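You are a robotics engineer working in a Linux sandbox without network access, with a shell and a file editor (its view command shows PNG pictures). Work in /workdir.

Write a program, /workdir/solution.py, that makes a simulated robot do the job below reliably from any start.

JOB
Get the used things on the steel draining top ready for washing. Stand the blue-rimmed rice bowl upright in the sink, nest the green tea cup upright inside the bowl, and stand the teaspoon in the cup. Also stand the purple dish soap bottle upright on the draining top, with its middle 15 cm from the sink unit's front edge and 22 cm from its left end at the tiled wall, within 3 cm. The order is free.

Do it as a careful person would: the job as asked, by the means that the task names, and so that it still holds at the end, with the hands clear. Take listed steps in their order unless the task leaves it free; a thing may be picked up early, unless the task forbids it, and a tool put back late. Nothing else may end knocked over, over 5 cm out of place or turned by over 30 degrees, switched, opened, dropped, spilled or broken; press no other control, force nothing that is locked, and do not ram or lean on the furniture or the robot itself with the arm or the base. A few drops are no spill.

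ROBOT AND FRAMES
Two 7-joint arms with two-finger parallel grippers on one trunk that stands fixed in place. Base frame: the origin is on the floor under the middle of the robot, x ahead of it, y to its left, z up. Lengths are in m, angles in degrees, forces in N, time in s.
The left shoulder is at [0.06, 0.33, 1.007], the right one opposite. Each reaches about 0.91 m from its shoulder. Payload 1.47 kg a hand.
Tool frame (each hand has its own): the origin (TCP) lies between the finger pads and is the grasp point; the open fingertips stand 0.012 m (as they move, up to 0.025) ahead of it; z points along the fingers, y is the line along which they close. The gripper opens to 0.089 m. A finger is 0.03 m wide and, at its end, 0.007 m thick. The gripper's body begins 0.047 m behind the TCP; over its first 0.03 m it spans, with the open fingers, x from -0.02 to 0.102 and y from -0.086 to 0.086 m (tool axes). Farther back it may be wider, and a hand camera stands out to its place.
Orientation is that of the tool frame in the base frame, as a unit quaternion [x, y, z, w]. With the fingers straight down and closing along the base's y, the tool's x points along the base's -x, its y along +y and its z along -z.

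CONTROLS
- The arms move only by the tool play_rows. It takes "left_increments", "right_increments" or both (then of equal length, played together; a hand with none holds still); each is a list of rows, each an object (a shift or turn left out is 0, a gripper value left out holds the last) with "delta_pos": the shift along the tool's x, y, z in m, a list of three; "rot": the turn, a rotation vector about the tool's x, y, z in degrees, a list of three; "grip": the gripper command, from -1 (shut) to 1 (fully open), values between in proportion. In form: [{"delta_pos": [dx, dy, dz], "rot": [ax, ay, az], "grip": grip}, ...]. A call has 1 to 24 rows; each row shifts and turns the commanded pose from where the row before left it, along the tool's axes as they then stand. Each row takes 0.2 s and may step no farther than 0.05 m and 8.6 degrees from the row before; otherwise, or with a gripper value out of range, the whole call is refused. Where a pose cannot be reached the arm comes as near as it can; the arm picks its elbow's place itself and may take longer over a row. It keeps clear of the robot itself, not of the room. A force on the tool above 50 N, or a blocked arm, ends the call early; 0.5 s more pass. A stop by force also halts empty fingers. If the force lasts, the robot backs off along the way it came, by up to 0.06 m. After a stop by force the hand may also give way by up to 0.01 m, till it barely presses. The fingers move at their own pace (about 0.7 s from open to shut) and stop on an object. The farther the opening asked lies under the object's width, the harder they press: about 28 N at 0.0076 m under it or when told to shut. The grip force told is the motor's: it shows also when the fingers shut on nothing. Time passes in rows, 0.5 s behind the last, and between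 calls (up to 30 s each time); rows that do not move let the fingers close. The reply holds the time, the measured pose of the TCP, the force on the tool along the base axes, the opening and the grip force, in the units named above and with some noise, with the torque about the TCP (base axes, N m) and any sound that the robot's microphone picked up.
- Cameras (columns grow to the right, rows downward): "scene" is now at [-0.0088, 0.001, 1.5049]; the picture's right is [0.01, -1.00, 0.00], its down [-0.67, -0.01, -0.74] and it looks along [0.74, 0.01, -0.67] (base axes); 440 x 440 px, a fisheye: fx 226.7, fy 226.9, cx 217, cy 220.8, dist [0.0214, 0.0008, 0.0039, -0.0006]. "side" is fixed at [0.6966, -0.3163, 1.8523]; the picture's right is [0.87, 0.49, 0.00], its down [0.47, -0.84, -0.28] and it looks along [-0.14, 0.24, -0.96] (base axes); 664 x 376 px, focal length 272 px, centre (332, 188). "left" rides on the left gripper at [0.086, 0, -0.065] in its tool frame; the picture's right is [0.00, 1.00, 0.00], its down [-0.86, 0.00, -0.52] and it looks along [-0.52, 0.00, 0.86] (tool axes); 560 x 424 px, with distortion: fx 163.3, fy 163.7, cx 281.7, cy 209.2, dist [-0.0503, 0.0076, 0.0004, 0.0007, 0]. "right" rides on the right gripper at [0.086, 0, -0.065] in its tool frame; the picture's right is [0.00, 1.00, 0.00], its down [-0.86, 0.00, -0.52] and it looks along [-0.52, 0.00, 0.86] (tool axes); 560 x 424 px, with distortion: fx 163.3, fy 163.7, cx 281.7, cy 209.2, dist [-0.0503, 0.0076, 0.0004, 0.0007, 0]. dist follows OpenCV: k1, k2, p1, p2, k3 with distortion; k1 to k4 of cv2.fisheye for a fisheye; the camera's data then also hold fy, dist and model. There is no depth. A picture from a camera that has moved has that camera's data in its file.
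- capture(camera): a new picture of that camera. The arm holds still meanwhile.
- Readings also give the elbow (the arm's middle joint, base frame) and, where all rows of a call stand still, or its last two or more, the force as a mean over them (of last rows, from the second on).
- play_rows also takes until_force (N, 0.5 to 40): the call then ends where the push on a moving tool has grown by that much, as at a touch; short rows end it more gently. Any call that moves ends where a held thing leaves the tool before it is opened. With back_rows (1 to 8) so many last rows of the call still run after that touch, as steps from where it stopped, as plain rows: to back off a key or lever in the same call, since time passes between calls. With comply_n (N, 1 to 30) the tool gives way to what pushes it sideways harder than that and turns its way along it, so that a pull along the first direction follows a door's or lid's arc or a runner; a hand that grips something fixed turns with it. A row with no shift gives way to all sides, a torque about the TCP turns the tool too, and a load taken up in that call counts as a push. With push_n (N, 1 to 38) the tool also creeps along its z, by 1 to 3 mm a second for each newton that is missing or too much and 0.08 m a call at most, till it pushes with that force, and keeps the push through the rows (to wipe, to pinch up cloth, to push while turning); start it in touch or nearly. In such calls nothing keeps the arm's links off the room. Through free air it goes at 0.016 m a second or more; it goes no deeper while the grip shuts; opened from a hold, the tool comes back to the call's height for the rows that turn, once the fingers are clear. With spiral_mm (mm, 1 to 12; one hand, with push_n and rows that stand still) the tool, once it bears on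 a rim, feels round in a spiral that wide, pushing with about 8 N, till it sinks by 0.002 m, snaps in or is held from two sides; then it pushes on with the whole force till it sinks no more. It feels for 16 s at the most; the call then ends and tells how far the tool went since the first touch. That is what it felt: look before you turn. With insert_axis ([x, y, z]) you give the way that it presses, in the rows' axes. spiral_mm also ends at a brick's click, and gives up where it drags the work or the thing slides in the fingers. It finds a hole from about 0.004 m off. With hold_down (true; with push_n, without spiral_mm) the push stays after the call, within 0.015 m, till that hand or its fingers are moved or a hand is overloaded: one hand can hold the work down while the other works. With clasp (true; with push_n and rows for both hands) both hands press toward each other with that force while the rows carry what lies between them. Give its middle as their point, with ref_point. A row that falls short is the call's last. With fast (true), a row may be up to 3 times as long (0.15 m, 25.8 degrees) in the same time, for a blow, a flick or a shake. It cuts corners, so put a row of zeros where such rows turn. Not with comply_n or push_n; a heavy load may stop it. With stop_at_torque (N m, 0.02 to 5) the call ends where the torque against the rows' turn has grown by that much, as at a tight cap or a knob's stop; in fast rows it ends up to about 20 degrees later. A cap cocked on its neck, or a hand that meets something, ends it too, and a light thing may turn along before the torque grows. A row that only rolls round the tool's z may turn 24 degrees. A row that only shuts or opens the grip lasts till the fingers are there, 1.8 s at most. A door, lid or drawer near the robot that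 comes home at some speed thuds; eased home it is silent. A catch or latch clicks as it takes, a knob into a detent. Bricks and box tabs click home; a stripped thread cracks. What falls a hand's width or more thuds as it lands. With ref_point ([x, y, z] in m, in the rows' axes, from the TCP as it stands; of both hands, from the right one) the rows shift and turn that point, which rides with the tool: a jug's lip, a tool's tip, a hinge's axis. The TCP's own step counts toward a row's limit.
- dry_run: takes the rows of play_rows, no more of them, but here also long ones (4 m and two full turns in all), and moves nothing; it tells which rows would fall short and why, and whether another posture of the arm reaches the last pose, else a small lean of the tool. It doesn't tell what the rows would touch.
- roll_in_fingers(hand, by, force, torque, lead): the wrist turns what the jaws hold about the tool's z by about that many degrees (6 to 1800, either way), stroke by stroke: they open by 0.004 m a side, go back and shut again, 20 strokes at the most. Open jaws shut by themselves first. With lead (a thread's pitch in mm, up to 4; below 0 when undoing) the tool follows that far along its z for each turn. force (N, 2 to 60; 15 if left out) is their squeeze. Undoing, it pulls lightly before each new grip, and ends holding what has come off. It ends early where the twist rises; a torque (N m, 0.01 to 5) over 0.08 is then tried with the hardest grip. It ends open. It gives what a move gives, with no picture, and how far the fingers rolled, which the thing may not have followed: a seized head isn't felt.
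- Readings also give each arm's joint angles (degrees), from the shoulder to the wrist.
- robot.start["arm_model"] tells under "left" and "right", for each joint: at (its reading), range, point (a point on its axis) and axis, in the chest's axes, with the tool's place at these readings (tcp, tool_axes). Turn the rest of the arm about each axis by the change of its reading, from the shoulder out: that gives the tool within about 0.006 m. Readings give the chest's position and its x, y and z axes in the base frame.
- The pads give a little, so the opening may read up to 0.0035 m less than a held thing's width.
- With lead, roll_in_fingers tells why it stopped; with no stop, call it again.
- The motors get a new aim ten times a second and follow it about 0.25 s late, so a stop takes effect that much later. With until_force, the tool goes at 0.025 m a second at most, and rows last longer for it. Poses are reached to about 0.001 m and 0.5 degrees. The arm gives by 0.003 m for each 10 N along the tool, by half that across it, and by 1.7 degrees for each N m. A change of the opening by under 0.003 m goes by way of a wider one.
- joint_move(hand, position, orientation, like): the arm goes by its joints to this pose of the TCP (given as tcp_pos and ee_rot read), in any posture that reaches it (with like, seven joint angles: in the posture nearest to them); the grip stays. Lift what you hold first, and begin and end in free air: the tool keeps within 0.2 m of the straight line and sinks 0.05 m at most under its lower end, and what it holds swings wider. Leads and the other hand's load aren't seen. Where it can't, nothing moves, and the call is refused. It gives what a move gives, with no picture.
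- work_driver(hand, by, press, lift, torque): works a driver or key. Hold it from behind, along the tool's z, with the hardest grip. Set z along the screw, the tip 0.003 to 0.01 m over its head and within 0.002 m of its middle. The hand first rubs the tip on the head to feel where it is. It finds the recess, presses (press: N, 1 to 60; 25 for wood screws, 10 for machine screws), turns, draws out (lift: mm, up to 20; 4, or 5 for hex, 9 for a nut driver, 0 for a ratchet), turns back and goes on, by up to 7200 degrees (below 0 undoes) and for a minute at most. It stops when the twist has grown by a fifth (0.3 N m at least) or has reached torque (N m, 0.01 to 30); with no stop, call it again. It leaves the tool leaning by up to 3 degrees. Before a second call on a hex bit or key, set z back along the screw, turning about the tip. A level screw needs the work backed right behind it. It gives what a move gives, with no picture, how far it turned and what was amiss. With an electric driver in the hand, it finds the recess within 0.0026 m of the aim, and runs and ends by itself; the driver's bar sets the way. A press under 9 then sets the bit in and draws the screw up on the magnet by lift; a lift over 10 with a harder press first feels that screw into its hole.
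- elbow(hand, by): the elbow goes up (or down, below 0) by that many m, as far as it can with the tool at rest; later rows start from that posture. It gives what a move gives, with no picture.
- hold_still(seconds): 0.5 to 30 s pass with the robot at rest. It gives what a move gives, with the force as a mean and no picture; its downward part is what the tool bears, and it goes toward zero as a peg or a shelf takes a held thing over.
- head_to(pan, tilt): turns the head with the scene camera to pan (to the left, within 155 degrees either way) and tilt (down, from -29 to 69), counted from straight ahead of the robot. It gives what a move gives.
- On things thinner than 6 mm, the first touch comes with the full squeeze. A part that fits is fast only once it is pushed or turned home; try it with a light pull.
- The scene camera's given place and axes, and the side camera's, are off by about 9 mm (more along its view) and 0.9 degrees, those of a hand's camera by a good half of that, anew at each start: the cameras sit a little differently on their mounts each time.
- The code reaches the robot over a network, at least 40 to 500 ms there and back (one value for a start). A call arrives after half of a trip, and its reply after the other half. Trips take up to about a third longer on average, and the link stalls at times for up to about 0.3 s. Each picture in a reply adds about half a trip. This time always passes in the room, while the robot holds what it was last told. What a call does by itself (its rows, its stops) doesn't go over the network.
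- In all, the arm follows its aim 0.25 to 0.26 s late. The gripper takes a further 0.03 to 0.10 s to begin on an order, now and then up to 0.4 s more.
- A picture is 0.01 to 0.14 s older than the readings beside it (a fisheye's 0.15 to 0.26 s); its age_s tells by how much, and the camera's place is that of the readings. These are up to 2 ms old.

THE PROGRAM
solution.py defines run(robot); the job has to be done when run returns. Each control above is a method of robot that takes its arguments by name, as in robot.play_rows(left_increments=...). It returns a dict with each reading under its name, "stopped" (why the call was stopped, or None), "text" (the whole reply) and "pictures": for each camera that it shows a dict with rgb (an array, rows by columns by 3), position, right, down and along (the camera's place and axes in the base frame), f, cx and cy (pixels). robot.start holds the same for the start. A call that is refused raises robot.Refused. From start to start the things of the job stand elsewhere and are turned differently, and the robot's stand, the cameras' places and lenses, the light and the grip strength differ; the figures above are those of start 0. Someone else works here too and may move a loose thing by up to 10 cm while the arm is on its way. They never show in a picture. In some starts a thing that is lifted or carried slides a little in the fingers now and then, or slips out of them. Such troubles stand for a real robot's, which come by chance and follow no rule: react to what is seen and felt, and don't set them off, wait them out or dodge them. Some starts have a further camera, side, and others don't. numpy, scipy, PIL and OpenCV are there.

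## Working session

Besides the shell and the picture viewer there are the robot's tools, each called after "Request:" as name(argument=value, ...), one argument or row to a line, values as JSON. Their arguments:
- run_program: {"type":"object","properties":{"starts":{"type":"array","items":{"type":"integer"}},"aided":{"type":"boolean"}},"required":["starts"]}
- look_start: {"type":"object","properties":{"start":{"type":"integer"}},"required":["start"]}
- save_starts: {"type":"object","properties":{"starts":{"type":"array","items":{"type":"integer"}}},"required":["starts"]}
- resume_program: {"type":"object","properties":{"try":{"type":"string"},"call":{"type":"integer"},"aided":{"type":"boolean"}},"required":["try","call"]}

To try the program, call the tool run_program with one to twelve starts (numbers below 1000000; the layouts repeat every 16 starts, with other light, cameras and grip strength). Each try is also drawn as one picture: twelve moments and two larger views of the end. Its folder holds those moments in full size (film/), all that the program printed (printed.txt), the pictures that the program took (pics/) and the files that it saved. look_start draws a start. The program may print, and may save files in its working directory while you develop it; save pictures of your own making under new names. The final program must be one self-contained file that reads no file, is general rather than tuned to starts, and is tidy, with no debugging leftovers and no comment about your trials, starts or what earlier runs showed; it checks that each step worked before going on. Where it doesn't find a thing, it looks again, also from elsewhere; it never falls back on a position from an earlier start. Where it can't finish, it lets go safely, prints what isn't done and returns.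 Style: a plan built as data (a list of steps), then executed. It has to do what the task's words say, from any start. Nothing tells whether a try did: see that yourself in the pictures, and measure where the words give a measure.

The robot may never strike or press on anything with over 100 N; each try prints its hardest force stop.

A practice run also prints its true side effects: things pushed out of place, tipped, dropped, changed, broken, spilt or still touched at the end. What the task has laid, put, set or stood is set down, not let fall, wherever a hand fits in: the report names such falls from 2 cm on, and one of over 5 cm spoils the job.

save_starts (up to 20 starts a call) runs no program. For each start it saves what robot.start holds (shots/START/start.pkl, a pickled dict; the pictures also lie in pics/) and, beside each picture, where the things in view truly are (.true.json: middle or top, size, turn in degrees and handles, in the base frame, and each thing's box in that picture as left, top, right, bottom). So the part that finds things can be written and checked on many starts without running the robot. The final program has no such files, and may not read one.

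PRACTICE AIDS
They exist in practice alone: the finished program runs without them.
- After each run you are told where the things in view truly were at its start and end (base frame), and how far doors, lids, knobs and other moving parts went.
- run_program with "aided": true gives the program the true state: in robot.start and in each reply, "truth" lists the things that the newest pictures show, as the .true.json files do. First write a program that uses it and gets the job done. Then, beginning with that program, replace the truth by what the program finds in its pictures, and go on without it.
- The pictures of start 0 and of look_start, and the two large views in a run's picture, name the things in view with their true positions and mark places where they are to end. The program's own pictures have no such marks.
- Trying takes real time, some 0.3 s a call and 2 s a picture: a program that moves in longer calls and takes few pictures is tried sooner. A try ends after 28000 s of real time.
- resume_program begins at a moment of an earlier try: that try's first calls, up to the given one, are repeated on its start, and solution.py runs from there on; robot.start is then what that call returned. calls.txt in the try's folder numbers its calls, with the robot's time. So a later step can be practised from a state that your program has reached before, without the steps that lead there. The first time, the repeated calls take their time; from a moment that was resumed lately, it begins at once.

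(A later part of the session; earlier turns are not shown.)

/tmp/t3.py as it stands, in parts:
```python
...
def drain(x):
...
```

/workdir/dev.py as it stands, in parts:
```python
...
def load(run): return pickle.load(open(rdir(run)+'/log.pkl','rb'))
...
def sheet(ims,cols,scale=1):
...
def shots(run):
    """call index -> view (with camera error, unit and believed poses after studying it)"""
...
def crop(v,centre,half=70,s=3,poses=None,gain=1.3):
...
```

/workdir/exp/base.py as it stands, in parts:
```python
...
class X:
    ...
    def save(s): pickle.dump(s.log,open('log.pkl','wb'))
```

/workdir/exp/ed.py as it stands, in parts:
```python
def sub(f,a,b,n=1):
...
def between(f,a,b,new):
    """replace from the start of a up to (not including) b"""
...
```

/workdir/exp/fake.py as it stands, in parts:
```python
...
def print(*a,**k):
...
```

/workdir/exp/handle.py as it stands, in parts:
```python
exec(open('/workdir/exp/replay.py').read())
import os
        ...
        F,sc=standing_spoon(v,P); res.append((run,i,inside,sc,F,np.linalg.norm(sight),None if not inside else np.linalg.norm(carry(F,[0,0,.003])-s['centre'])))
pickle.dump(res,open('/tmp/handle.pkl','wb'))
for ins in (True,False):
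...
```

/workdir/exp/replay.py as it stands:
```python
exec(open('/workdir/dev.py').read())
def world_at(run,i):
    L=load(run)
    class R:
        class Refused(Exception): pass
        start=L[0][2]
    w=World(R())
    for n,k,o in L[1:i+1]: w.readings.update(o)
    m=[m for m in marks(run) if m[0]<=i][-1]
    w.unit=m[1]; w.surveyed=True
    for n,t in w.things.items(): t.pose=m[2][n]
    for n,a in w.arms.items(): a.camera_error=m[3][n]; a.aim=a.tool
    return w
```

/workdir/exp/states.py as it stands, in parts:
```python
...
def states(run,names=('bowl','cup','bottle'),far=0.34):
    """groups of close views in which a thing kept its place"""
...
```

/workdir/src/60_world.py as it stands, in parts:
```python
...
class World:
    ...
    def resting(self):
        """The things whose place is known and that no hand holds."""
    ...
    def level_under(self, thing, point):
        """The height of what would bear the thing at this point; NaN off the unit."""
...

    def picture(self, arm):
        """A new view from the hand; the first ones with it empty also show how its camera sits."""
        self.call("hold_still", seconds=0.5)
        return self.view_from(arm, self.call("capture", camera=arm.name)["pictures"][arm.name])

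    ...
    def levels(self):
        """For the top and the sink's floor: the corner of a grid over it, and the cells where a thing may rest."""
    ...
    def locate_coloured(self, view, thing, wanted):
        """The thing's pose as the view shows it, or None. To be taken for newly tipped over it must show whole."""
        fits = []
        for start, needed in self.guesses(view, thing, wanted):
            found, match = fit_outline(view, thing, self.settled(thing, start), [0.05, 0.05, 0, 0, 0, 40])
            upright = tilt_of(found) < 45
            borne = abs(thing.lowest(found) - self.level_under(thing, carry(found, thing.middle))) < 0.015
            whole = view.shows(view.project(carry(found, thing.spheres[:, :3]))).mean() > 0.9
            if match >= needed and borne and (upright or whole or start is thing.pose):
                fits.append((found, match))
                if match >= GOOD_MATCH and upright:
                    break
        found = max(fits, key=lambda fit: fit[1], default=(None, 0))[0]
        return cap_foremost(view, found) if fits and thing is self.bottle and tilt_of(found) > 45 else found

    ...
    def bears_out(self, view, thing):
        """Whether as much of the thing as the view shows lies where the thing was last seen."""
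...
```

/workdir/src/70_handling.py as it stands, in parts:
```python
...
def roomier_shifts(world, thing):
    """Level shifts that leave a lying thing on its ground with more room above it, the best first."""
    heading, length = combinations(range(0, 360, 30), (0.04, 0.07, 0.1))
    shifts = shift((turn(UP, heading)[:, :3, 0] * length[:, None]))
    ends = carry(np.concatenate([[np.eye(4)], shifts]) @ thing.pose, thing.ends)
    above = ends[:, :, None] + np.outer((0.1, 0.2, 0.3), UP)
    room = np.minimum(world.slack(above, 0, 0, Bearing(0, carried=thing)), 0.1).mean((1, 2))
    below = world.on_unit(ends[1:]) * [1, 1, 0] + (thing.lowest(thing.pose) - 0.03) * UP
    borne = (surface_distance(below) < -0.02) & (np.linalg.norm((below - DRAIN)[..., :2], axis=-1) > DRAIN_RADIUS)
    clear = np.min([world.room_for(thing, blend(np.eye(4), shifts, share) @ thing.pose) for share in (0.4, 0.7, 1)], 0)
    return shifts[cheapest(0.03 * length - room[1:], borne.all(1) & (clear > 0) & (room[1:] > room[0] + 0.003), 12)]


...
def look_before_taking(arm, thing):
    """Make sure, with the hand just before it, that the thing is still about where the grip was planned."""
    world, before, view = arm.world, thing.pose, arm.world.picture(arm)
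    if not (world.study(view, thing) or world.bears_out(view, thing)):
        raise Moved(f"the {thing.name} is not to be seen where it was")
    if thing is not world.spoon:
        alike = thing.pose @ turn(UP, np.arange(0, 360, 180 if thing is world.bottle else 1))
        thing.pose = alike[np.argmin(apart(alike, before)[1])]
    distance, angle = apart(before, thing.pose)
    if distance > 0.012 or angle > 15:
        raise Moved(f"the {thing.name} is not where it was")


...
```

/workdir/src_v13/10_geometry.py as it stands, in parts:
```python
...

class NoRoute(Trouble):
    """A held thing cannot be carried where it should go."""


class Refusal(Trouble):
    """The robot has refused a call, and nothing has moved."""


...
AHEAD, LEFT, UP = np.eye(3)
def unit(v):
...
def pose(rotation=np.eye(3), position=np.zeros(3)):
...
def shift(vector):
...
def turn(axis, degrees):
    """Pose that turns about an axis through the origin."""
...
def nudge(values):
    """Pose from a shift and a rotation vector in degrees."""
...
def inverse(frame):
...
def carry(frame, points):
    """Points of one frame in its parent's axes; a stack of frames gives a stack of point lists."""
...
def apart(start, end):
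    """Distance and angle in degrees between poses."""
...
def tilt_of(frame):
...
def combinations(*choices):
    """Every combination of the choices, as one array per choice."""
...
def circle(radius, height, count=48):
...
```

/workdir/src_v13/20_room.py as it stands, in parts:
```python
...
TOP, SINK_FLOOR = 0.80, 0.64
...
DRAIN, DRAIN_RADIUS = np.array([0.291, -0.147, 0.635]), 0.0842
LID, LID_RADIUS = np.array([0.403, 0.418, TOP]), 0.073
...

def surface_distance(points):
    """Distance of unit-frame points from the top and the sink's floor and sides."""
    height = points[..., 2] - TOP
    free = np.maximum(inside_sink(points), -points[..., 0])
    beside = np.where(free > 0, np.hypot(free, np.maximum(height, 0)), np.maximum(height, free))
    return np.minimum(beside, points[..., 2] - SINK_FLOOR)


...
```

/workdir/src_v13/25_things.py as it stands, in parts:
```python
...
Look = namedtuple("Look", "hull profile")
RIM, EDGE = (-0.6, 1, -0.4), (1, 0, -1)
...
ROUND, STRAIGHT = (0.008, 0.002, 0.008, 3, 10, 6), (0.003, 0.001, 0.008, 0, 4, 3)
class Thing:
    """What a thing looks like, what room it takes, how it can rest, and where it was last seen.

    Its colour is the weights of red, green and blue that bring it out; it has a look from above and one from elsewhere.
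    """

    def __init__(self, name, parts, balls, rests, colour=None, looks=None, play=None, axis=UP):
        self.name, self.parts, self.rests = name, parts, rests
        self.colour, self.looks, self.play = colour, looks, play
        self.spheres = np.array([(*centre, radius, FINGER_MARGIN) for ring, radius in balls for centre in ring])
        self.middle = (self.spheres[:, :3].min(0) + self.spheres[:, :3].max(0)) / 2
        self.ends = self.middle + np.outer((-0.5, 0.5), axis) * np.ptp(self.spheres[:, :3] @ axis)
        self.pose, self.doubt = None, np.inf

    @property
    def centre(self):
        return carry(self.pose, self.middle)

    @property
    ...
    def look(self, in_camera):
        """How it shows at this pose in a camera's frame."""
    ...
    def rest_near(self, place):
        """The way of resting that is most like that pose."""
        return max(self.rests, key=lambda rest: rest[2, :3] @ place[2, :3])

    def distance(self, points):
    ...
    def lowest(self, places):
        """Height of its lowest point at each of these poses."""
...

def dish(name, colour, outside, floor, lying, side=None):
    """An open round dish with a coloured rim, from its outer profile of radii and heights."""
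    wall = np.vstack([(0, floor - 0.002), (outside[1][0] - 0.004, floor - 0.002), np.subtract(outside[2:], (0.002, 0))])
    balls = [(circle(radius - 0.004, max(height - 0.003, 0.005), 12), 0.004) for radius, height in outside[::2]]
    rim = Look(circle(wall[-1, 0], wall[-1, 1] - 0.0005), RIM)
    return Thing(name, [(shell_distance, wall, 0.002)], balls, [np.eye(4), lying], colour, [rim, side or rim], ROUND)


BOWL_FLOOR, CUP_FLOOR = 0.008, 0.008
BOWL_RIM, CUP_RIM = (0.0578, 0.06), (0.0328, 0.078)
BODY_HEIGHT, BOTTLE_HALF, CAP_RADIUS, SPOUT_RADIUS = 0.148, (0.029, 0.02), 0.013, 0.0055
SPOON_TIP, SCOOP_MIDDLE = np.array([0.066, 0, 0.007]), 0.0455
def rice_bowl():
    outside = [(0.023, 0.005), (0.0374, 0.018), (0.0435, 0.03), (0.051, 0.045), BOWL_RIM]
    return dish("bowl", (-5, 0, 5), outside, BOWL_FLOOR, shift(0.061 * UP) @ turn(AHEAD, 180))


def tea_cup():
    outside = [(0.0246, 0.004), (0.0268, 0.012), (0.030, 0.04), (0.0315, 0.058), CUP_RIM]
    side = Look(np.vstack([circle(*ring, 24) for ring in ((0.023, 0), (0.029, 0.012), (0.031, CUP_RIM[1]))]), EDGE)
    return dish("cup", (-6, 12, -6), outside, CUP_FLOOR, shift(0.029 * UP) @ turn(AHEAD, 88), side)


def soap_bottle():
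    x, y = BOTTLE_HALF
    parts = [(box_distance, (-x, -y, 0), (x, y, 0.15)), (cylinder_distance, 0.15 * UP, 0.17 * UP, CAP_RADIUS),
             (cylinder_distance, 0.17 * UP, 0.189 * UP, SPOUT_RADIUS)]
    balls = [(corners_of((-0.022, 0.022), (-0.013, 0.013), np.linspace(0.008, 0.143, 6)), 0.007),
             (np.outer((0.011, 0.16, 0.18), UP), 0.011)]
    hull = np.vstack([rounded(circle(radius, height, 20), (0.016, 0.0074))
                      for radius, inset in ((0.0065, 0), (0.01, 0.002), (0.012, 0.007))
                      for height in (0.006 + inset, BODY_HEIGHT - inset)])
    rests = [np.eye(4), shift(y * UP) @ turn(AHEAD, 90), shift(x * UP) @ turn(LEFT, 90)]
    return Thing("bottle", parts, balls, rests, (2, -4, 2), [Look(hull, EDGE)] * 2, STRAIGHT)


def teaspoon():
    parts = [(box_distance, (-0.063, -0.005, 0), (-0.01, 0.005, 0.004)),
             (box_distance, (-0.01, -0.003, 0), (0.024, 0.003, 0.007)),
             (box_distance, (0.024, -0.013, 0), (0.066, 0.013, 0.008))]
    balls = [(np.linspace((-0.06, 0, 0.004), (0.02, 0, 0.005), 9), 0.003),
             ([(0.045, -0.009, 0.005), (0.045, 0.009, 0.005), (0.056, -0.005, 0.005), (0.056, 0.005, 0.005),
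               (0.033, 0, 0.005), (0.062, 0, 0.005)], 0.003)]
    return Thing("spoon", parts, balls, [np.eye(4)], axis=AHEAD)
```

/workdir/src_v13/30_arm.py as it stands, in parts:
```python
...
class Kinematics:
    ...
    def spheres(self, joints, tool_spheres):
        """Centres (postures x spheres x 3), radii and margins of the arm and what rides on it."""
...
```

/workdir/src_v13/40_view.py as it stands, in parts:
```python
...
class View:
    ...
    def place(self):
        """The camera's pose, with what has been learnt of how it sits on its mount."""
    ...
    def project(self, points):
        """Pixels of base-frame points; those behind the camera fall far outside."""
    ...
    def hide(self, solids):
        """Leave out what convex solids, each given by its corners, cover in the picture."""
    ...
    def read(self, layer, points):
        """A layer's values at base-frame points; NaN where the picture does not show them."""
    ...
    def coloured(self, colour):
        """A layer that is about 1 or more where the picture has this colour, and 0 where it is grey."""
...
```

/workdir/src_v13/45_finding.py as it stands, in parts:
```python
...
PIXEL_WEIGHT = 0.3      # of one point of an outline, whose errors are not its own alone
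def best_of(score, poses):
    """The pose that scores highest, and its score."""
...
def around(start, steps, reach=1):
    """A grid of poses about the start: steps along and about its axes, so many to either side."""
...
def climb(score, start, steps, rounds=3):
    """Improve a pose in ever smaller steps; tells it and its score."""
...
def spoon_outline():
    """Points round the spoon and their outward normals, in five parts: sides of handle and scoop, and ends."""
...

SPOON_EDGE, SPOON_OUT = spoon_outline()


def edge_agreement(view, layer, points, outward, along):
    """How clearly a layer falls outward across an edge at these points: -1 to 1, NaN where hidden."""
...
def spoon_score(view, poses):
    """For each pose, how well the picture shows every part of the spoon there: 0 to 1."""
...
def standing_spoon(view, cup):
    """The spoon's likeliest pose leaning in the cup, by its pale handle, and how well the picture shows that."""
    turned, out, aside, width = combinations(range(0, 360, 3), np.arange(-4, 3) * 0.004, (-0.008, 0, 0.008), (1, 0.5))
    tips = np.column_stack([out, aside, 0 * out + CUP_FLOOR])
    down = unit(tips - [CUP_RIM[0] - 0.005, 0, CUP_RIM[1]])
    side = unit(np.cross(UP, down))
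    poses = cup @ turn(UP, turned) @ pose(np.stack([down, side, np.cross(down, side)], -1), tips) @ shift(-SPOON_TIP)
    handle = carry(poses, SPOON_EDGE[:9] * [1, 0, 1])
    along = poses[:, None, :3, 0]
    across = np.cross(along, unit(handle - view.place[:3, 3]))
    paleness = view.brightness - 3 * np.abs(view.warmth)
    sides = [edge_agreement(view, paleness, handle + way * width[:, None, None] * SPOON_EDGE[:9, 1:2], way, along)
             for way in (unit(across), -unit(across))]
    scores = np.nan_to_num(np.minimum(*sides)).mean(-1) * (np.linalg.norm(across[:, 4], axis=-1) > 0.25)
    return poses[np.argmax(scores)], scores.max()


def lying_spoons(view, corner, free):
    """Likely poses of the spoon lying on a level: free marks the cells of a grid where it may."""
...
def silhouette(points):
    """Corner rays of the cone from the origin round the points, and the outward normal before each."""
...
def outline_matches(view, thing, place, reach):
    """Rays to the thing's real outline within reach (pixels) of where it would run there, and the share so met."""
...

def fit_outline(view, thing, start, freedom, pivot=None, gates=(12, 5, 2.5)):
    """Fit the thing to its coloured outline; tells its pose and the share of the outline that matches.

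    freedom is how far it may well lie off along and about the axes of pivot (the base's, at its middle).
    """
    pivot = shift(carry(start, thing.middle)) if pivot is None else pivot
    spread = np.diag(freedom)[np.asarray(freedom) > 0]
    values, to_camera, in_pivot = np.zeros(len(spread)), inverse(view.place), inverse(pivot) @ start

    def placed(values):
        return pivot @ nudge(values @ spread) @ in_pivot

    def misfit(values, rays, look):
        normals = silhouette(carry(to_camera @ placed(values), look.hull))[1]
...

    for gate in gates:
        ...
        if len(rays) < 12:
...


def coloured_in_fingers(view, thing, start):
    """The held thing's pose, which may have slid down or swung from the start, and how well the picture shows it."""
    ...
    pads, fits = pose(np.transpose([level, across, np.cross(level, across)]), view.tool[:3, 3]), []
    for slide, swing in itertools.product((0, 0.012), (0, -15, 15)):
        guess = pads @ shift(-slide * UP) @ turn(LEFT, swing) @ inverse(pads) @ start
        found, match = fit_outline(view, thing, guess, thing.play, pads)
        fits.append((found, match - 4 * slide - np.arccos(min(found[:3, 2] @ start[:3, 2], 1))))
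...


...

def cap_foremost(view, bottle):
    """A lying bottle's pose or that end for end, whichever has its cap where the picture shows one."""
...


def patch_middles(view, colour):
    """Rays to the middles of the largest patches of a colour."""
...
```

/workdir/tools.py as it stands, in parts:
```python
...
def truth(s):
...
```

View /workdir/pics/t.png

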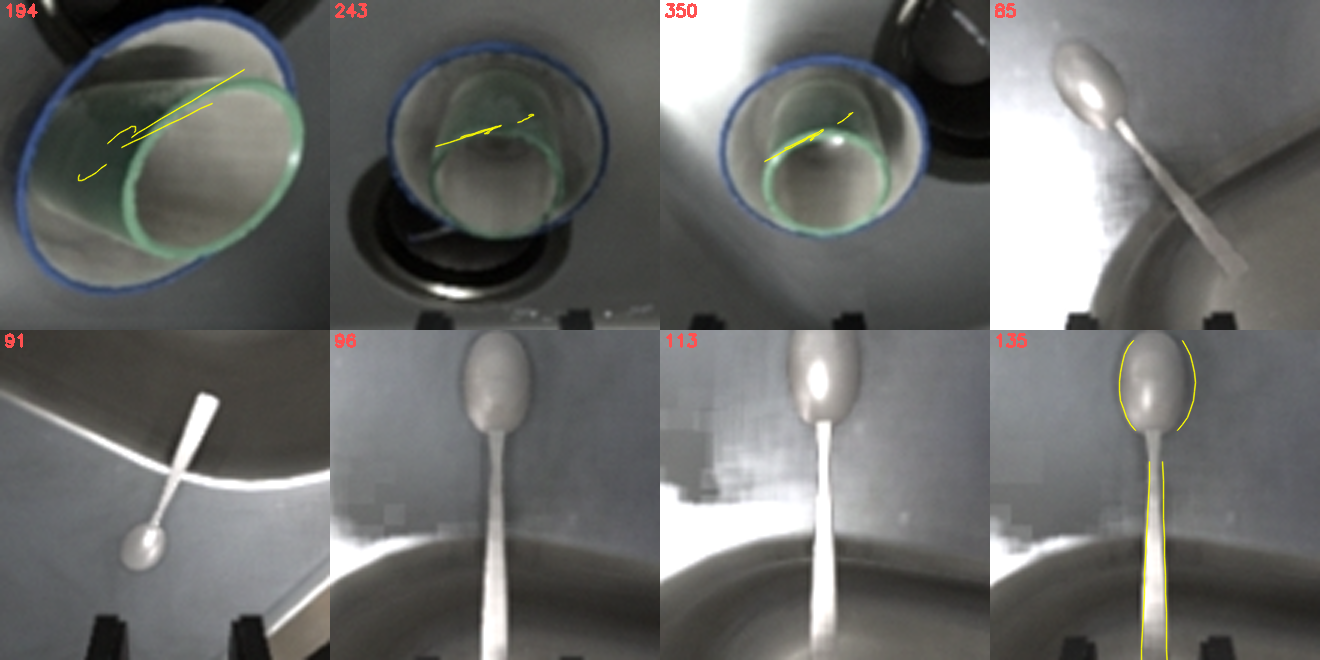

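```bash
cd /workdir; cat > exp/handle2.py <<'EOF'
exec(open('/workdir/exp/replay.py').read())
res=pickle.load(open('/tmp/handle.pkl','rb'))
def standing(view, cup, pal):
    turned, out, aside, width = combinations(range(0, 360, 3), np.arange(-4, 3) * 0.004, (-0.008, 0, 0.008), (1, 0.5))
    tips = np.column_stack([out, aside, 0 * out + CUP_FLOOR])
    down = unit(tips - [CUP_RIM[0] - 0.005, 0, CUP_RIM[1]])
    side = unit(np.cross(UP, down))
    poses = cup @ turn(UP, turned) @ pose(np.stack([down, side, np.cross(down, side)], -1), tips) @ shift(-SPOON_TIP)
    handle = carry(poses, SPOON_EDGE[:9] * [1, 0, 1])
    along = poses[:, None, :3, 0]
    across = np.cross(along, unit(handle - view.place[:3, 3]))
    paleness = pal(view)
    sides = [edge_agreement(view, paleness, handle + way * width[:, None, None] * SPOON_EDGE[:9, 1:2], way, along)
             for way in (unit(across), -unit(across))]
    scores = np.nan_to_num(np.minimum(*sides)).mean(-1) * (np.linalg.norm(across[:, 4], axis=-1) > 0.25)
    return scores.max()
G=(-6,12,-6)
P=[lambda v: v.brightness-3*np.abs(v.warmth)]+[lambda v,k=k: v.brightness-3*np.abs(v.warmth)-k*np.maximum(v.coloured(G),0) for k in (0.15,0.3,0.6)]+[lambda v,k=k: v.brightness-k*np.linalg.norm(v.tint,axis=-1) for k in (4,6)]
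out=[]; cur=None
for r in res:
    if r[0]!=cur: cur=r[0]; S=shots(cur)
    v=S[r[1]]; out.append([r[2]]+[standing(v,v.poses['cup'],p) for p in P])
out=np.array(out)
for k in range(len(P)):
    t,f=out[out[:,0]==1,k+1],out[out[:,0]==0,k+1]
    print(k,'true >.4: %d >.55: %d of %d'%((t>.4).sum(),(t>.55).sum(),len(t)),'false top',np.round(np.sort(f)[-5:],2))
EOF
python exp/handle2.py
cat > exp/flip.py <<'EOF'
exec(open('/workdir/exp/replay.py').read())
FLIP=shift(0.007*UP)@turn(AHEAD,180)
for run in sys.argv[1:]:
    n=0
    for i,v in shots(run).items():
        s=v.truth.get('teaspoon')
        if not v.arm or not s or not (s['tilt']>170 or s['tilt']<5) or s['foot_top_z'][0]>0.803: continue
        sight=np.array(s['centre'])-v.place[:3,3]
        if np.linalg.norm(sight)>0.33 or unit(sight)@v.place[:3,2]<0.75 or v.opening<0.02 or 0.05<v.opening<0.07: continue
        if s['tilt']<5:
            n+=1
            if n>2: continue
        P=shift([*s['centre'][:2],s['foot_top_z'][0]])@turn(UP,s['yaw']); o=[]
        for F in (np.eye(4),FLIP):
            sc=lambda poses: spoon_score(v,poses@F)
            Q,val=climb(sc,best_of(sc,around(P,[.002,.002,0,0,0,3],[4,4,0,0,0,1]))[0],[.001,.001,0,0,0,1.5],2)
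            o.append('%.2f %s'%(val,np.round(1000*(inverse(P)@Q)[:2,3],0)))
        print(run,i,s['tilt'],'%.2f'%np.linalg.norm(sight),*o,sep='  ')
EOF
python exp/flip.py 24_24 24_6 24_1 24_22 24_5 | head -70
```

```text
0 true >.4: 25 >.55: 19 of 55 false top [0.29 0.31 0.42 0.62 0.7 ]
1 true >.4: 26 >.55: 19 of 55 false top [0.23 0.25 0.27 0.52 0.57]
2 true >.4: 26 >.55: 19 of 55 false top [0.22 0.23 0.24 0.35 0.36]
3 true >.4: 26 >.55: 18 of 55 false top [0.22 0.23 0.25 0.26 0.32]
4 true >.4: 26 >.55: 21 of 55 false top [0.23 0.24 0.26 0.28 0.47]
5 true >.4: 27 >.55: 20 of 55 false top [0.22 0.23 0.23 0.25 0.37]
24_24  15  3  0.31  0.95 [ 3. -3.]  0.86 [11. -4.]
24_24  65  3  0.22  0.84 [2. 1.]  0.76 [6. 0.]
24_24  85  180  0.22  0.50 [-1.  1.]  0.49 [1. 0.]
24_24  88  180  0.27  0.61 [3. 2.]  0.61 [1. 1.]
24_24  91  180  0.28  0.69 [-9. -2.]  0.83 [-3. -2.]
24_24  96  180  0.19  0.66 [-6.  1.]  0.75 [-1.  1.]
24_24  104  180  0.22  0.55 [-1.  1.]  0.50 [ 1. -1.]
24_24  108  180  0.28  0.54 [-7. -1.]  0.86 [-4.  0.]
24_24  113  180  0.18  0.54 [-5.  1.]  0.57 [-2.  1.]
24_24  116  180  0.22  0.46 [-4.  2.]  0.49 [-2.  1.]
24_24  120  180  0.28  0.55 [-4.  0.]  0.77 [-4. -0.]
24_24  125  180  0.18  0.53 [-6.  1.]  0.59 [-2.  1.]
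24_24  128  180  0.22  0.48 [-1.  1.]  0.47 [2. 1.]
24_24  131  180  0.27  0.62 [2. 2.]  0.64 [1. 1.]
24_24  135  180  0.19  0.63 [-5.  2.]  0.66 [-1.  1.]
24_24  143  180  0.22  0.54 [-1.  1.]  0.56 [1. 1.]
24_24  146  180  0.27  0.62 [ 4. -0.]  0.64 [ 1. -0.]
24_24  150  180  0.18  0.48 [-5.  1.]  0.60 [-2.  0.]
24_24  153  180  0.22  0.47 [-1.  0.]  0.49 [0. 0.]
24_24  156  180  0.28  0.61 [5. 1.]  0.60 [1. 2.]
24_24  160  180  0.18  0.46 [-2.  1.]  0.57 [-1.  0.]
24_24  163  180  0.22  0.52 [-0. -1.]  0.58 [0. 1.]
24_24  167  180  0.18  0.45 [-4.  0.]  0.58 [-2.  1.]
24_24  170  180  0.22  0.56 [-1.  1.]  0.56 [1. 1.]
24_24  174  180  0.19  0.65 [-6.  1.]  0.71 [-1.  1.]
24_24  182  180  0.22  0.50 [ 0. -1.]  0.53 [1. 1.]
24_24  185  180  0.27  0.61 [4. 0.]  0.64 [1. 1.]
24_24  189  180  0.18  0.47 [-5.  1.]  0.56 [-2.  1.]
24_24  192  180  0.22  0.42 [0. 3.]  0.54 [1. 1.]
24_24  196  180  0.27  0.56 [-4. -0.]  0.85 [-4. -0.]
24_24  247  180  0.25  0.53 [-9. -3.]  0.83 [-3. -2.]
24_24  250  180  0.25  0.31 [-2.  3.]  0.68 [-3.  3.]
24_24  253  180  0.22  0.15 [-8. -2.]  0.11 [ 8. -7.]
24_24  379  180  0.28  0.19 [9. 1.]  0.19 [8. 2.]
24_24  384  180  0.29  0.34 [-5.  2.]  0.35 [-8.  0.]
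24_24  387  180  0.27  0.34 [-5.  1.]  0.31 [-6.  1.]
24_24  409  180  0.19  0.62 [-5.  1.]  0.70 [-1.  1.]
24_24  417  180  0.22  0.53 [-1.  2.]  0.52 [2. 0.]
24_24  421  180  0.28  0.67 [-9. -3.]  0.82 [-3. -1.]
24_24  426  180  0.19  0.66 [-5.  2.]  0.78 [-0.  2.]
24_24  434  180  0.22  0.46 [-1.  0.]  0.47 [1. 0.]
24_24  438  180  0.28  0.64 [-10.  -0.]  0.76 [-4.  0.]
24_24  443  180  0.19  0.60 [-5.  1.]  0.67 [-2.  0.]
24_24  451  180  0.22  0.52 [-0. -0.]  0.53 [ 1. -0.]
24_24  455  180  0.19  0.63 [-5.  0.]  0.73 [-1.  2.]
24_24  463  180  0.22  0.53 [-1. -0.]  0.56 [1. 2.]
24_24  467  180  0.28  0.65 [-9. -2.]  0.82 [-3. -1.]
24_24  472  180  0.19  0.67 [-5.  1.]  0.76 [-0.  1.]
24_24  480  180  0.22  0.53 [-1. -0.]  0.52 [2. 0.]
24_24  484  180  0.28  0.66 [-9. -2.]  0.81 [-2. -1.]
24_24  489  180  0.19  0.65 [-5.  1.]  0.74 [-1.  2.]
24_24  497  180  0.22  0.52 [-0.  2.]  0.50 [2. 0.]
24_24  501  180  0.28  0.62 [-9. -3.]  0.80 [-3. -2.]
24_24  506  180  0.19  0.66 [-6.  1.]  0.75 [-1.  1.]
24_24  514  180  0.22  0.48 [-2.  1.]  0.50 [0. 0.]
24_24  518  180  0.28  0.49 [-2.  2.]  0.64 [-5. -1.]
24_24  523  180  0.19  0.66 [-5.  2.]  0.79 [-1.  2.]
24_24  531  180  0.22  0.52 [-0. -0.]  0.51 [2. 0.]
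24_24  535  180  0.28  0.53 [-3.  1.]  0.68 [-4.  0.]
24_24  540  180  0.19  0.67 [-5.  0.]  0.72 [-1.  1.]
24_24  548  180  0.22  0.54 [-0.  1.]  0.54 [ 2. -0.]
24_24  552  180  0.28  0.62 [-8. -2.]  0.74 [-3. -2.]
24_24  557  180  0.19  0.66 [-6.  1.]  0.78 [-0.  1.]
24_24  565  180  0.22  0.54 [-0. -0.]  0.55 [ 1. -0.]
24_6  15  3  0.27  0.96 [-3.  2.]  0.95 [-2.  3.]
24_6  19  3  0.29  0.62 [-3.  1.]  0.64 [-1.  7.]
24_6  194  180  0.26  0.67 [ 2. -0.]  0.67 [ 3. -1.]
24_6  197  180  0.32  0.60 [ 1. -3.]  0.62 [-1. -4.]
24_6  200  180  0.21  0.63 [ 2. -1.]  0.58 [ 1. -3.]
24_6  211  180  0.27  0.45 [ 2. -3.]  0.42 [ 1. -0.]
```

```bash
cd /workdir; cat > exp/flip2.py <<'EOF'
exec(open('/workdir/exp/replay.py').read())
def outl(a,b,zs,z0,z1,mid=0.0455):
    def scoop(angle):
        return np.column_stack([mid + a * np.cos(angle), b * np.sin(angle), zs + 0 * angle,
                                unit(np.column_stack([2 * np.cos(angle), 3 * np.sin(angle), 0 * angle]))])
    handle = np.linspace((-0.06, 0.005, z0, *LEFT), (0.017, 0.0024, z1, *LEFT), 12)
    end = np.linspace((-0.0635, -0.003, z0, *-AHEAD), (-0.0635, 0.003, z0, *-AHEAD), 4)
    sides = [part * np.tile([1, side, 1], 2) for part in (handle, scoop(np.linspace(0.7, 2.55, 12))) for side in (1, -1)]
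    return np.hsplit(np.vstack(sides + [scoop(np.linspace(-0.55, 0.55, 8)), end]), 2)
D=[]
for run,ids in (('24_24',(85,88,91,96,104,108,113,116,120,131,135,163,250,421)),('24_6',None),('24_1',None),('24_22',None),('24_5',None),('24_8',None),('24_21',None),('24_17',None)):
    n=0
    for i,v in shots(run).items():
        s=v.truth.get('teaspoon')
        if not v.arm or not s or s['tilt']<170 or (ids and i not in ids): continue
        sight=np.array(s['centre'])-v.place[:3,3]
        if np.linalg.norm(sight)>0.33 or unit(sight)@v.place[:3,2]<0.75 or v.opening<0.02 or 0.05<v.opening<0.07: continue
        n+=1
        if n<=14: D.append((run,i,v,shift([*s['centre'][:2],s['foot_top_z'][0]])@turn(UP,s['yaw'])))
print([(d[0],d[1]) for d in D])
for a,b,zs,z0,z1 in ((.021,.014,.0075,.0014,.0056),(.021,.014,0,.005,.002),(.021,.012,.001,.005,.002),(.02,.0115,.001,.005,.002),(.02,.012,.002,.002,.003),(.021,.012,.001,.001,.002),(.02,.012,.002,.006,.003)):
    SPOON_EDGE,SPOON_OUT=outl(a,b,zs,z0,z1); o=[]
    for run,i,v,P in D:
        sc=lambda poses: spoon_score(v,poses)
        o.append(climb(sc,best_of(sc,around(P,[.002,.002,0,0,0,3],[3,3,0,0,0,1]))[0],[.001,.001,0,0,0,1.5],2)[1])
    print(a,b,zs,z0,z1,'%.2f'%np.mean(o),' '.join('%2d'%(100*x) for x in o))
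save('t',sheet([crop(v,P[:3,3],50,2) for _,_,v,P in D[12:]],7))
EOF
python exp/flip2.py
```

```text
[('24_24', 85), ('24_24', 88), ('24_24', 91), ('24_24', 96), ('24_24', 104), ('24_24', 108), ('24_24', 113), ('24_24', 116), ('24_24', 120), ('24_24', 131), ('24_24', 135), ('24_24', 163), ('24_24', 250), ('24_24', 421), ('24_6', 194), ('24_6', 197), ('24_6', 200), ('24_6', 211), ('24_6', 339)]
0.021 0.014 0.0075 0.0014 0.0056 0.54 49 62 68 65 54 53 53 45 55 61 63 51 30 66 66 61 62 45 15
0.021 0.014 0 0.005 0.002 0.62 49 64 82 73 54 86 57 48 76 65 65 58 67 81 66 62 59 42 15
0.021 0.012 0.001 0.005 0.002 0.66 49 63 88 84 55 89 52 49 84 65 80 56 73 88 62 77 64 43 19
0.02 0.0115 0.001 0.005 0.002 0.68 50 70 87 84 54 88 67 49 85 69 80 56 73 87 63 82 64 44 19
0.02 0.012 0.002 0.002 0.003 0.67 49 68 86 85 55 86 57 48 83 67 81 59 70 85 66 81 70 44 19
0.021 0.012 0.001 0.001 0.002 0.66 50 64 87 86 56 86 52 51 82 65 82 59 71 86 64 77 65 44 19
0.02 0.012 0.002 0.006 0.003 0.66 51 66 88 84 53 89 58 48 85 66 80 54 74 87 60 79 65 43 19
```

View /workdir/pics/t.png

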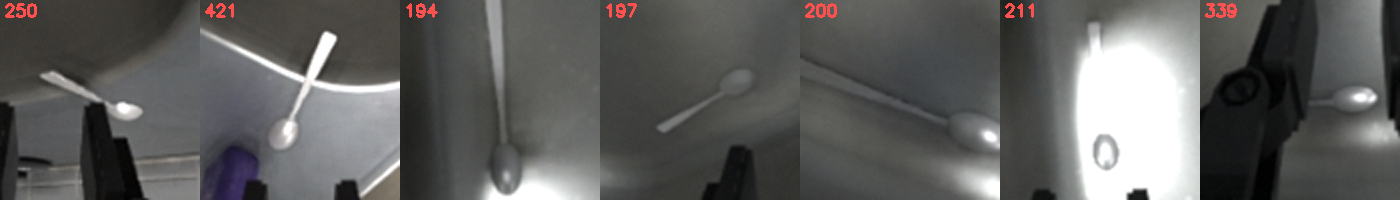

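```bash
cd /workdir; cat > exp/flip3.py <<'EOF'
exec(open('/workdir/exp/replay.py').read())
FACE_DOWN=shift(0.008*UP)@np.diag([0.99,0.85,-1,1])
rng=np.random.default_rng(0); T=[];F=[]
for run in sys.argv[1:]:
    S=shots(run); ids=[i for i,v in S.items() if v.arm and v.opening>0.02 and not 0.05<v.opening<0.07 and v.unit is not None]
    ids=sorted(rng.choice(ids,min(len(ids),9),replace=False))+{'24_6':[194,197,200],'24_24':[85,88,104,131,250]}.get(run,[])
    for i in ids:
        v=S[i]; w=world_at(run,i); s=v.truth.get('teaspoon')
        solids=[carry(t.pose,t.spheres[:,:3]) for t in w.resting() if t is not w.spoon]
        bare=copy.copy(v).hide(solids+[carry(w.unit,circle(LID_RADIUS,0.005)+LID)])
        sc=lambda poses: np.maximum(spoon_score(bare,poses),spoon_score(bare,poses@FACE_DOWN))
        fits=[climb(sc,p,[.001,.001,0,0,0,1.5],2) for c,f in w.levels() for p in lying_spoons(bare,c,f)]
        def near(P):
            if s is None: return False
            a,b=v.project(np.array([P[:3,3],s['centre']])); return np.linalg.norm(a-b)<25
        t=max([x for P,x in fits if near(P)],default=0); f=max([x for P,x in fits if not near(P)],default=0)
        F.append(f)
        if f>0.5 or (s and s['tilt']>170): print(run,i,s and s['tilt'],'true %.2f false %.2f'%(t,f),flush=True)
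print(np.round(np.sort(F)[-15:],2),len(F))
EOF
(python exp/flip3.py 24_24 24_6 24_1 24_22 > /tmp/a.txt & python exp/flip3.py 24_5 24_8 24_17 24_21 22_33 > /tmp/b.txt; wait); cat /tmp/a.txt /tmp/b.txt
```

```text
24_24 8 3 true 0.94 false 0.65
24_24 15 3 true 0.95 false 0.53
24_24 41 3 true 0.94 false 0.62
24_24 104 180 true 0.57 false 0.40
24_24 135 180 true 0.64 false 0.45
24_24 153 180 true 0.40 false 0.51
24_24 250 180 true 0.44 false 0.75
24_24 320 180 true 0.00 false 0.61
24_24 443 180 true 0.61 false 0.40
24_24 85 180 true 0.50 false 0.50
24_24 88 180 true 0.66 false 0.55
24_24 104 180 true 0.57 false 0.40
24_24 131 180 true 0.64 false 0.54
24_24 250 180 true 0.44 false 0.75
24_6 4 3 true 0.00 false 0.60
24_6 81 3 true 0.00 false 0.57
24_6 174 3 true 0.77 false 0.54
24_6 194 180 true 0.67 false 0.57
24_6 229 180 true 0.00 false 0.48
24_6 282 180 true 0.00 false 0.56
24_6 313 180 true 0.00 false 0.52
24_6 353 180 true 0.69 false 0.55
24_6 194 180 true 0.67 false 0.57
24_6 197 180 true 0.73 false 0.72
24_6 200 180 true 0.63 false 0.53
24_1 4 3 true 0.91 false 0.57
24_1 8 3 true 0.83 false 0.58
24_1 12 3 true 0.80 false 0.56
24_1 48 3 true 0.40 false 0.71
24_1 90 3 true 0.66 false 0.74
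24_1 240 125 true 0.00 false 0.81
24_1 266 125 true 0.00 false 0.54
24_1 272 125 true 0.53 false 0.52
24_22 59 3 true 0.91 false 0.63
24_22 67 3 true 0.00 false 0.67
24_22 153 4 true 0.62 false 0.50
24_22 162 4 true 0.71 false 0.58
24_22 214 61 true 0.00 false 0.55
24_22 228 61 true 0.00 false 0.52
24_22 252 61 true 0.00 false 0.58
24_22 258 61 true 0.00 false 0.52
[0.58 0.58 0.58 0.6  0.61 0.62 0.63 0.65 0.67 0.71 0.72 0.74 0.75 0.75 0.81] 44
24_5 5 3 true 0.64 false 0.58
24_5 9 3 true 0.79 false 0.52
24_5 13 3 true 0.92 false 0.54
24_5 24 3 true 0.00 false 0.56
24_5 41 3 true 0.96 false 0.65
24_5 49 3 true 0.96 false 0.60
24_5 231 3 true 0.00 false 0.51
24_5 285 3 true 0.97 false 0.56
24_8 5 3 true 0.00 false 0.64
24_8 161 3 true 0.58 false 0.62
24_8 286 3 true 0.00 false 0.55
24_8 330 3 true 0.00 false 0.63
24_8 384 3 true 0.86 false 0.53
24_8 550 3 true 0.00 false 0.62
24_8 575 3 true 0.00 false 0.53
24_8 583 3 true 0.78 false 0.72
24_17 3 3 true 0.00 false 0.60
24_17 9 3 true 0.95 false 0.59
24_17 107 3 true 0.00 false 0.53
24_17 135 3 true 0.82 false 0.56
24_17 151 3 true 0.00 false 0.50
24_21 89 3 true 0.22 false 0.72
24_21 95 3 true 0.00 false 0.59
24_21 109 3 true 0.00 false 0.65
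24_21 167 3 true 0.00 false 0.51
24_21 181 3 true 0.00 false 0.53
24_21 234 3 true 0.00 false 0.57
22_33 8 3 true 0.89 false 0.53
22_33 23 3 true 0.00 false 0.51
22_33 86 3 true 0.85 false 0.56
22_33 120 64 true 0.00 false 0.55
[0.56 0.57 0.58 0.59 0.59 0.6  0.6  0.62 0.62 0.63 0.64 0.65 0.65 0.72 0.72] 45
```

```bash
cd /workdir; cp -r src src_v14a; cat > /tmp/e1.py <<'EOF'
exec(open('/workdir/exp/ed.py').read())
# ---- geometry / room
sub(10,'''class NoRoute(Trouble):
    """A held thing cannot be carried where it should go."""
''','''class NoRoute(Trouble):
    """A held thing cannot be carried where it should go."""


class Blocked(Trouble):
    """A held thing has met something before it reached its place."""
''')
sub(20,'''    """Distance of unit-frame points from the top and the sink's floor and sides."""''','''    """Distance of unit-frame points from the top and the sink's sides, floor and drain."""''')
sub(20,'''    return np.minimum(beside, points[..., 2] - SINK_FLOOR)''','''    dip = np.clip(0.4 * inside_drain(points), 0, 0.02)
    return np.minimum(beside, points[..., 2] - SINK_FLOOR + dip)''')
sub(20,'''def surface_distance(points):''','''def inside_drain(points):
    return DRAIN_RADIUS - np.linalg.norm((points - DRAIN)[..., :2], axis=-1)


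def surface_distance(points):''')
sub(70,'''(np.linalg.norm((below - DRAIN)[..., :2], axis=-1) > DRAIN_RADIUS)''','''(inside_drain(below) < 0)''')
# ---- things
sub(25,'''    Its colour is the weights of red, green and blue that bring it out; it has a look from above and one from elsewhere.
    """

    def __init__(self, name, parts, balls, rests, colour=None, looks=None, play=None, axis=UP):
        self.name, self.parts, self.rests = name, parts, rests
''','''    Its colour is the weights of red, green and blue that bring it out; it has a look from above and one from elsewhere.
    It is the same again when turned by its symmetry, in degrees. It counts as fallen till a hand has set it down.
    """

    def __init__(self, name, parts, balls, rests, symmetry, colour=None, looks=None, play=None, axis=UP):
        self.name, self.parts, self.rests = name, parts, np.array(rests)
        self.spins = turn(UP, np.arange(0, 360, symmetry))
''')
sub(25,'''        self.pose, self.doubt = None, np.inf
''','''        self.pose, self.doubt, self.fallen = None, np.inf, False
''')
sub(25,'''        return max(self.rests, key=lambda rest: rest[2, :3] @ place[2, :3])
''','''        return self.rests[np.argmax(self.rests[:, 2, :3] @ place[2, :3])]

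    def spun_like(self, place, others):
        """Of the poses that are the same as this one by symmetry, the one most like any of the others."""
        alike = place @ self.spins
        return alike[np.argmax(np.einsum("aij,bij->ab", alike[:, :3, :3], others[:, :3, :3]).max(1))]
''') if False else None
sub(25,'''def dish(name, colour, outside, floor, lying, side=None):
    """An open round dish with a coloured rim, from its outer profile of radii and heights."""''','''def dish(name, colour, outside, floor, lying, outline):
    """An open round dish with a coloured rim and outside, from profiles of radii and heights."""''')
sub(25,'''    return Thing(name, [(shell_distance, wall, 0.002)], balls, [np.eye(4), lying], colour, [rim, side or rim], ROUND)''',
'''    side = Look(np.vstack([circle(*ring, 24) for ring in outline]), EDGE)
    return Thing(name, [(shell_distance, wall, 0.002)], balls, [np.eye(4), lying], 1, colour, [rim, side], ROUND)''')
sub(25,'''shift(0.061 * UP) @ turn(AHEAD, 180))''','''shift(0.061 * UP) @ turn(AHEAD, 180), outside)''')
sub(25,'''    side = Look(np.vstack([circle(*ring, 24) for ring in ((0.023, 0), (0.029, 0.012), (0.031, CUP_RIM[1]))]), EDGE)
''','''    outline = [(0.023, 0), (0.029, 0.012), (0.031, CUP_RIM[1])]
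''')
sub(25,'turn(AHEAD, 88), side)','turn(AHEAD, 88), outline)')
sub(25,'''rests, (2, -4, 2), [Look''','''rests, 180, (2, -4, 2), [Look''')
sub(25,'''[np.eye(4)], axis=AHEAD)''','''[np.eye(4)], 360, axis=AHEAD)''')
sub(70,'''    if thing is not world.spoon:
        alike = thing.pose @ turn(UP, np.arange(0, 360, 180 if thing is world.bottle else 1))
        thing.pose = alike[np.argmin(apart(alike, before)[1])]
''','''    alike = thing.pose @ thing.spins
    thing.pose = alike[np.argmin(apart(alike, before)[1])]
''')
# ---- finding
sub(45,'''view.brightness - 3 * np.abs(view.warmth)''','''view.brightness - 7 * np.linalg.norm(view.tint, axis=-1)''')
between(45,'def fit_outline(','def coloured_in_fingers','''def fit_outline(views, thing, start, freedom, pivot=None, gates=(12, 5, 2.5)):
    """Fit the thing to its coloured outline in the views; tells its pose and the share of the outline that matches.

    freedom is how far it may well lie off along and about the axes of pivot (the base's, at its middle).
    """
    pivot = shift(carry(start, thing.middle)) if pivot is None else pivot
    spread = np.diag(freedom)[np.asarray(freedom) > 0]
    values, in_pivot = np.zeros(len(spread)), inverse(pivot) @ start

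    def placed(values):
        return pivot @ nudge(values @ spread) @ in_pivot

    def sighting(view, gate):
        to_camera = inverse(view.place)
        rays = outline_matches(view, thing, placed(values), gate)[0]
        return rays * view.focal * PIXEL_WEIGHT, to_camera, thing.look(to_camera @ placed(values)).hull

    def misfit(values, sightings):
        return np.concatenate([(rays @ silhouette(carry(to_camera @ placed(values), hull))[1].T).max(1)
                               for rays, to_camera, hull in sightings] + [values])

    for gate in gates:
        sightings = [sighting(view, gate) for view in views]
        if sum(len(rays) for rays, _, _ in sightings) < 12:
            return start, 0.0
        values = least_squares(misfit, values + 1e-3, args=[sightings], loss="soft_l1", f_scale=gate / 20,
                               diff_step=1e-3, max_nfev=10).x
    return placed(values), np.mean([outline_matches(view, thing, placed(values), 1)[1] for view in views])


def fits_in_any_attitude(views, thing, random):
    """The best fits of the thing about where it was last seen, begun in attitudes of all kinds."""
    starts = pose(Rotation.random(50, random).as_matrix(), thing.centre) @ shift(-thing.middle)
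    rough = [fit_outline(views, thing, start, [0.03] * 3 + [40] * 3, gates=(20, 10, 5)) for start in starts]
    return [fit_outline(views, thing, start, [0.01] * 3 + [20] * 3, gates=(5, 2.5))
            for start, _ in sorted(rough, key=lambda fit: -fit[1])[:12]]


''')
sub(45,'fit_outline(view, thing, guess,','fit_outline([view], thing, guess,')
sub(45,'itertools.product((0, 0.012), (0, -15, 15))','itertools.product((0, 0.012, 0.024, 0.036), (0, -15, 15))')
between(45,'def cap_foremost(','def patch_middles','''def cap_foremost(views, bottle):
    """A fallen bottle's pose or that end for end, whichever has its cap where the pictures show one."""
    steep = AHEAD if abs(bottle[2, 0]) > abs(bottle[2, 1]) else LEFT
    poses = np.array([bottle, bottle @ shift(BODY_HEIGHT * UP) @ turn(steep, 180)])
    heights = np.linspace(0.153, 0.186, 12)
    cap, along = carry(poses, np.outer(heights, UP)), poses[:, None, :3, 2]
    radii = np.where(heights < 0.17, CAP_RADIUS, SPOUT_RADIUS)[:, None]
    edges = np.hstack([edge_agreement(view, view.detail, cap + way * radii, way, along) for view in views
                       for across in [unit(np.cross(along, cap - view.place[:3, 3]))] for way in (across, -across)])
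    return poses[np.argmax(np.nan_to_num(np.maximum(edges, -0.5 * edges), nan=0.15).mean(-1))]


''')
sub(45,'''SPOON_EDGE, SPOON_OUT = spoon_outline()
''','''SPOON_EDGE, SPOON_OUT = spoon_outline()
FACE_DOWN = shift(0.008 * UP) @ np.diag([1, 0.85, -1, 1])     # how that outline shows when the spoon lies so
''')
# ---- world
sub(60,'''fit_outline(view, thing, self.settled''','''fit_outline([view], thing, self.settled''')
sub(60,'cap_foremost(view, found)','cap_foremost([view], found)')
sub(60,'''it must show whole."""
        fits = []
''','''it must show whole."""
        if thing.fallen and thing.pose is not None and self.bears_out(view, thing):
            return thing.pose
        fits = []
''')
sub(60,'''            borne = abs(thing.lowest(found) - self.level_under(thing, carry(found, thing.middle))) < 0.015
''','''            borne = abs(self.height_above_ground(thing, found)) < 0.015
''')
sub(60,'''    def picture(self, arm):''','''    def height_above_ground(self, thing, place):
        return thing.lowest(place) - self.level_under(thing, carry(place, thing.middle))

    def picture(self, arm):''')
EOF
python /tmp/e1.py; grep -n "locate_spoon" -A32 src/60_world.py | sed -n 12,60p | head -5; python - <<'EOF'
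exec(open('/workdir/exp/states.py').read().split("if __name__")[0])
for run in ('24_5','24_6','24_8','24_17','24_21','24_22'):
    for s in states(run):
        if len(s['views'])>=2 and s['tilt']>5:
            o=[]
            for v in s['views'][:7]:
                w=world_at(run,v.c['i']); th=w.things[s['name']]; th.pose=None
                P=w.locate_coloured(v,th,True)
                o.append(None if P is None else (int(1000*np.linalg.norm(carry(P,th.middle)-s['c'])),int(tilt_of(P))))
            print(run,s['name'],s['tilt'],o)
EOF
```

```text
107-        moved = thing.pose is None or thing.stray(found) > 1.3 * doubt + 0.002
108-        if doubt < 1.3 * thing.doubt or thing.pose is None or (moved and (wanted or doubt < SHARP)):
109-            thing.pose, thing.doubt = found, doubt
110-        if doubt < SHARP:
111-            self.just_seen.add(thing)
24_5 cup 52 [None, None]
24_6 bowl 46 [None, None, None, None, None, None, (10, 0)]
24_6 cup 29 [None, (17, 0)]
24_8 cup 118 [None, None, None, None, None]
24_8 cup 122 [(19, 88), None]
24_8 bottle 36 [None, None, None, None, None]
24_8 bottle 36 [(11, 0), None, None, None, None, None, None]
24_17 cup 97 [None, None, None, None, None, None, None]
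24_21 bowl 30 [None, None, None]
24_21 cup 141 [None, None, None, None, None, None]
```

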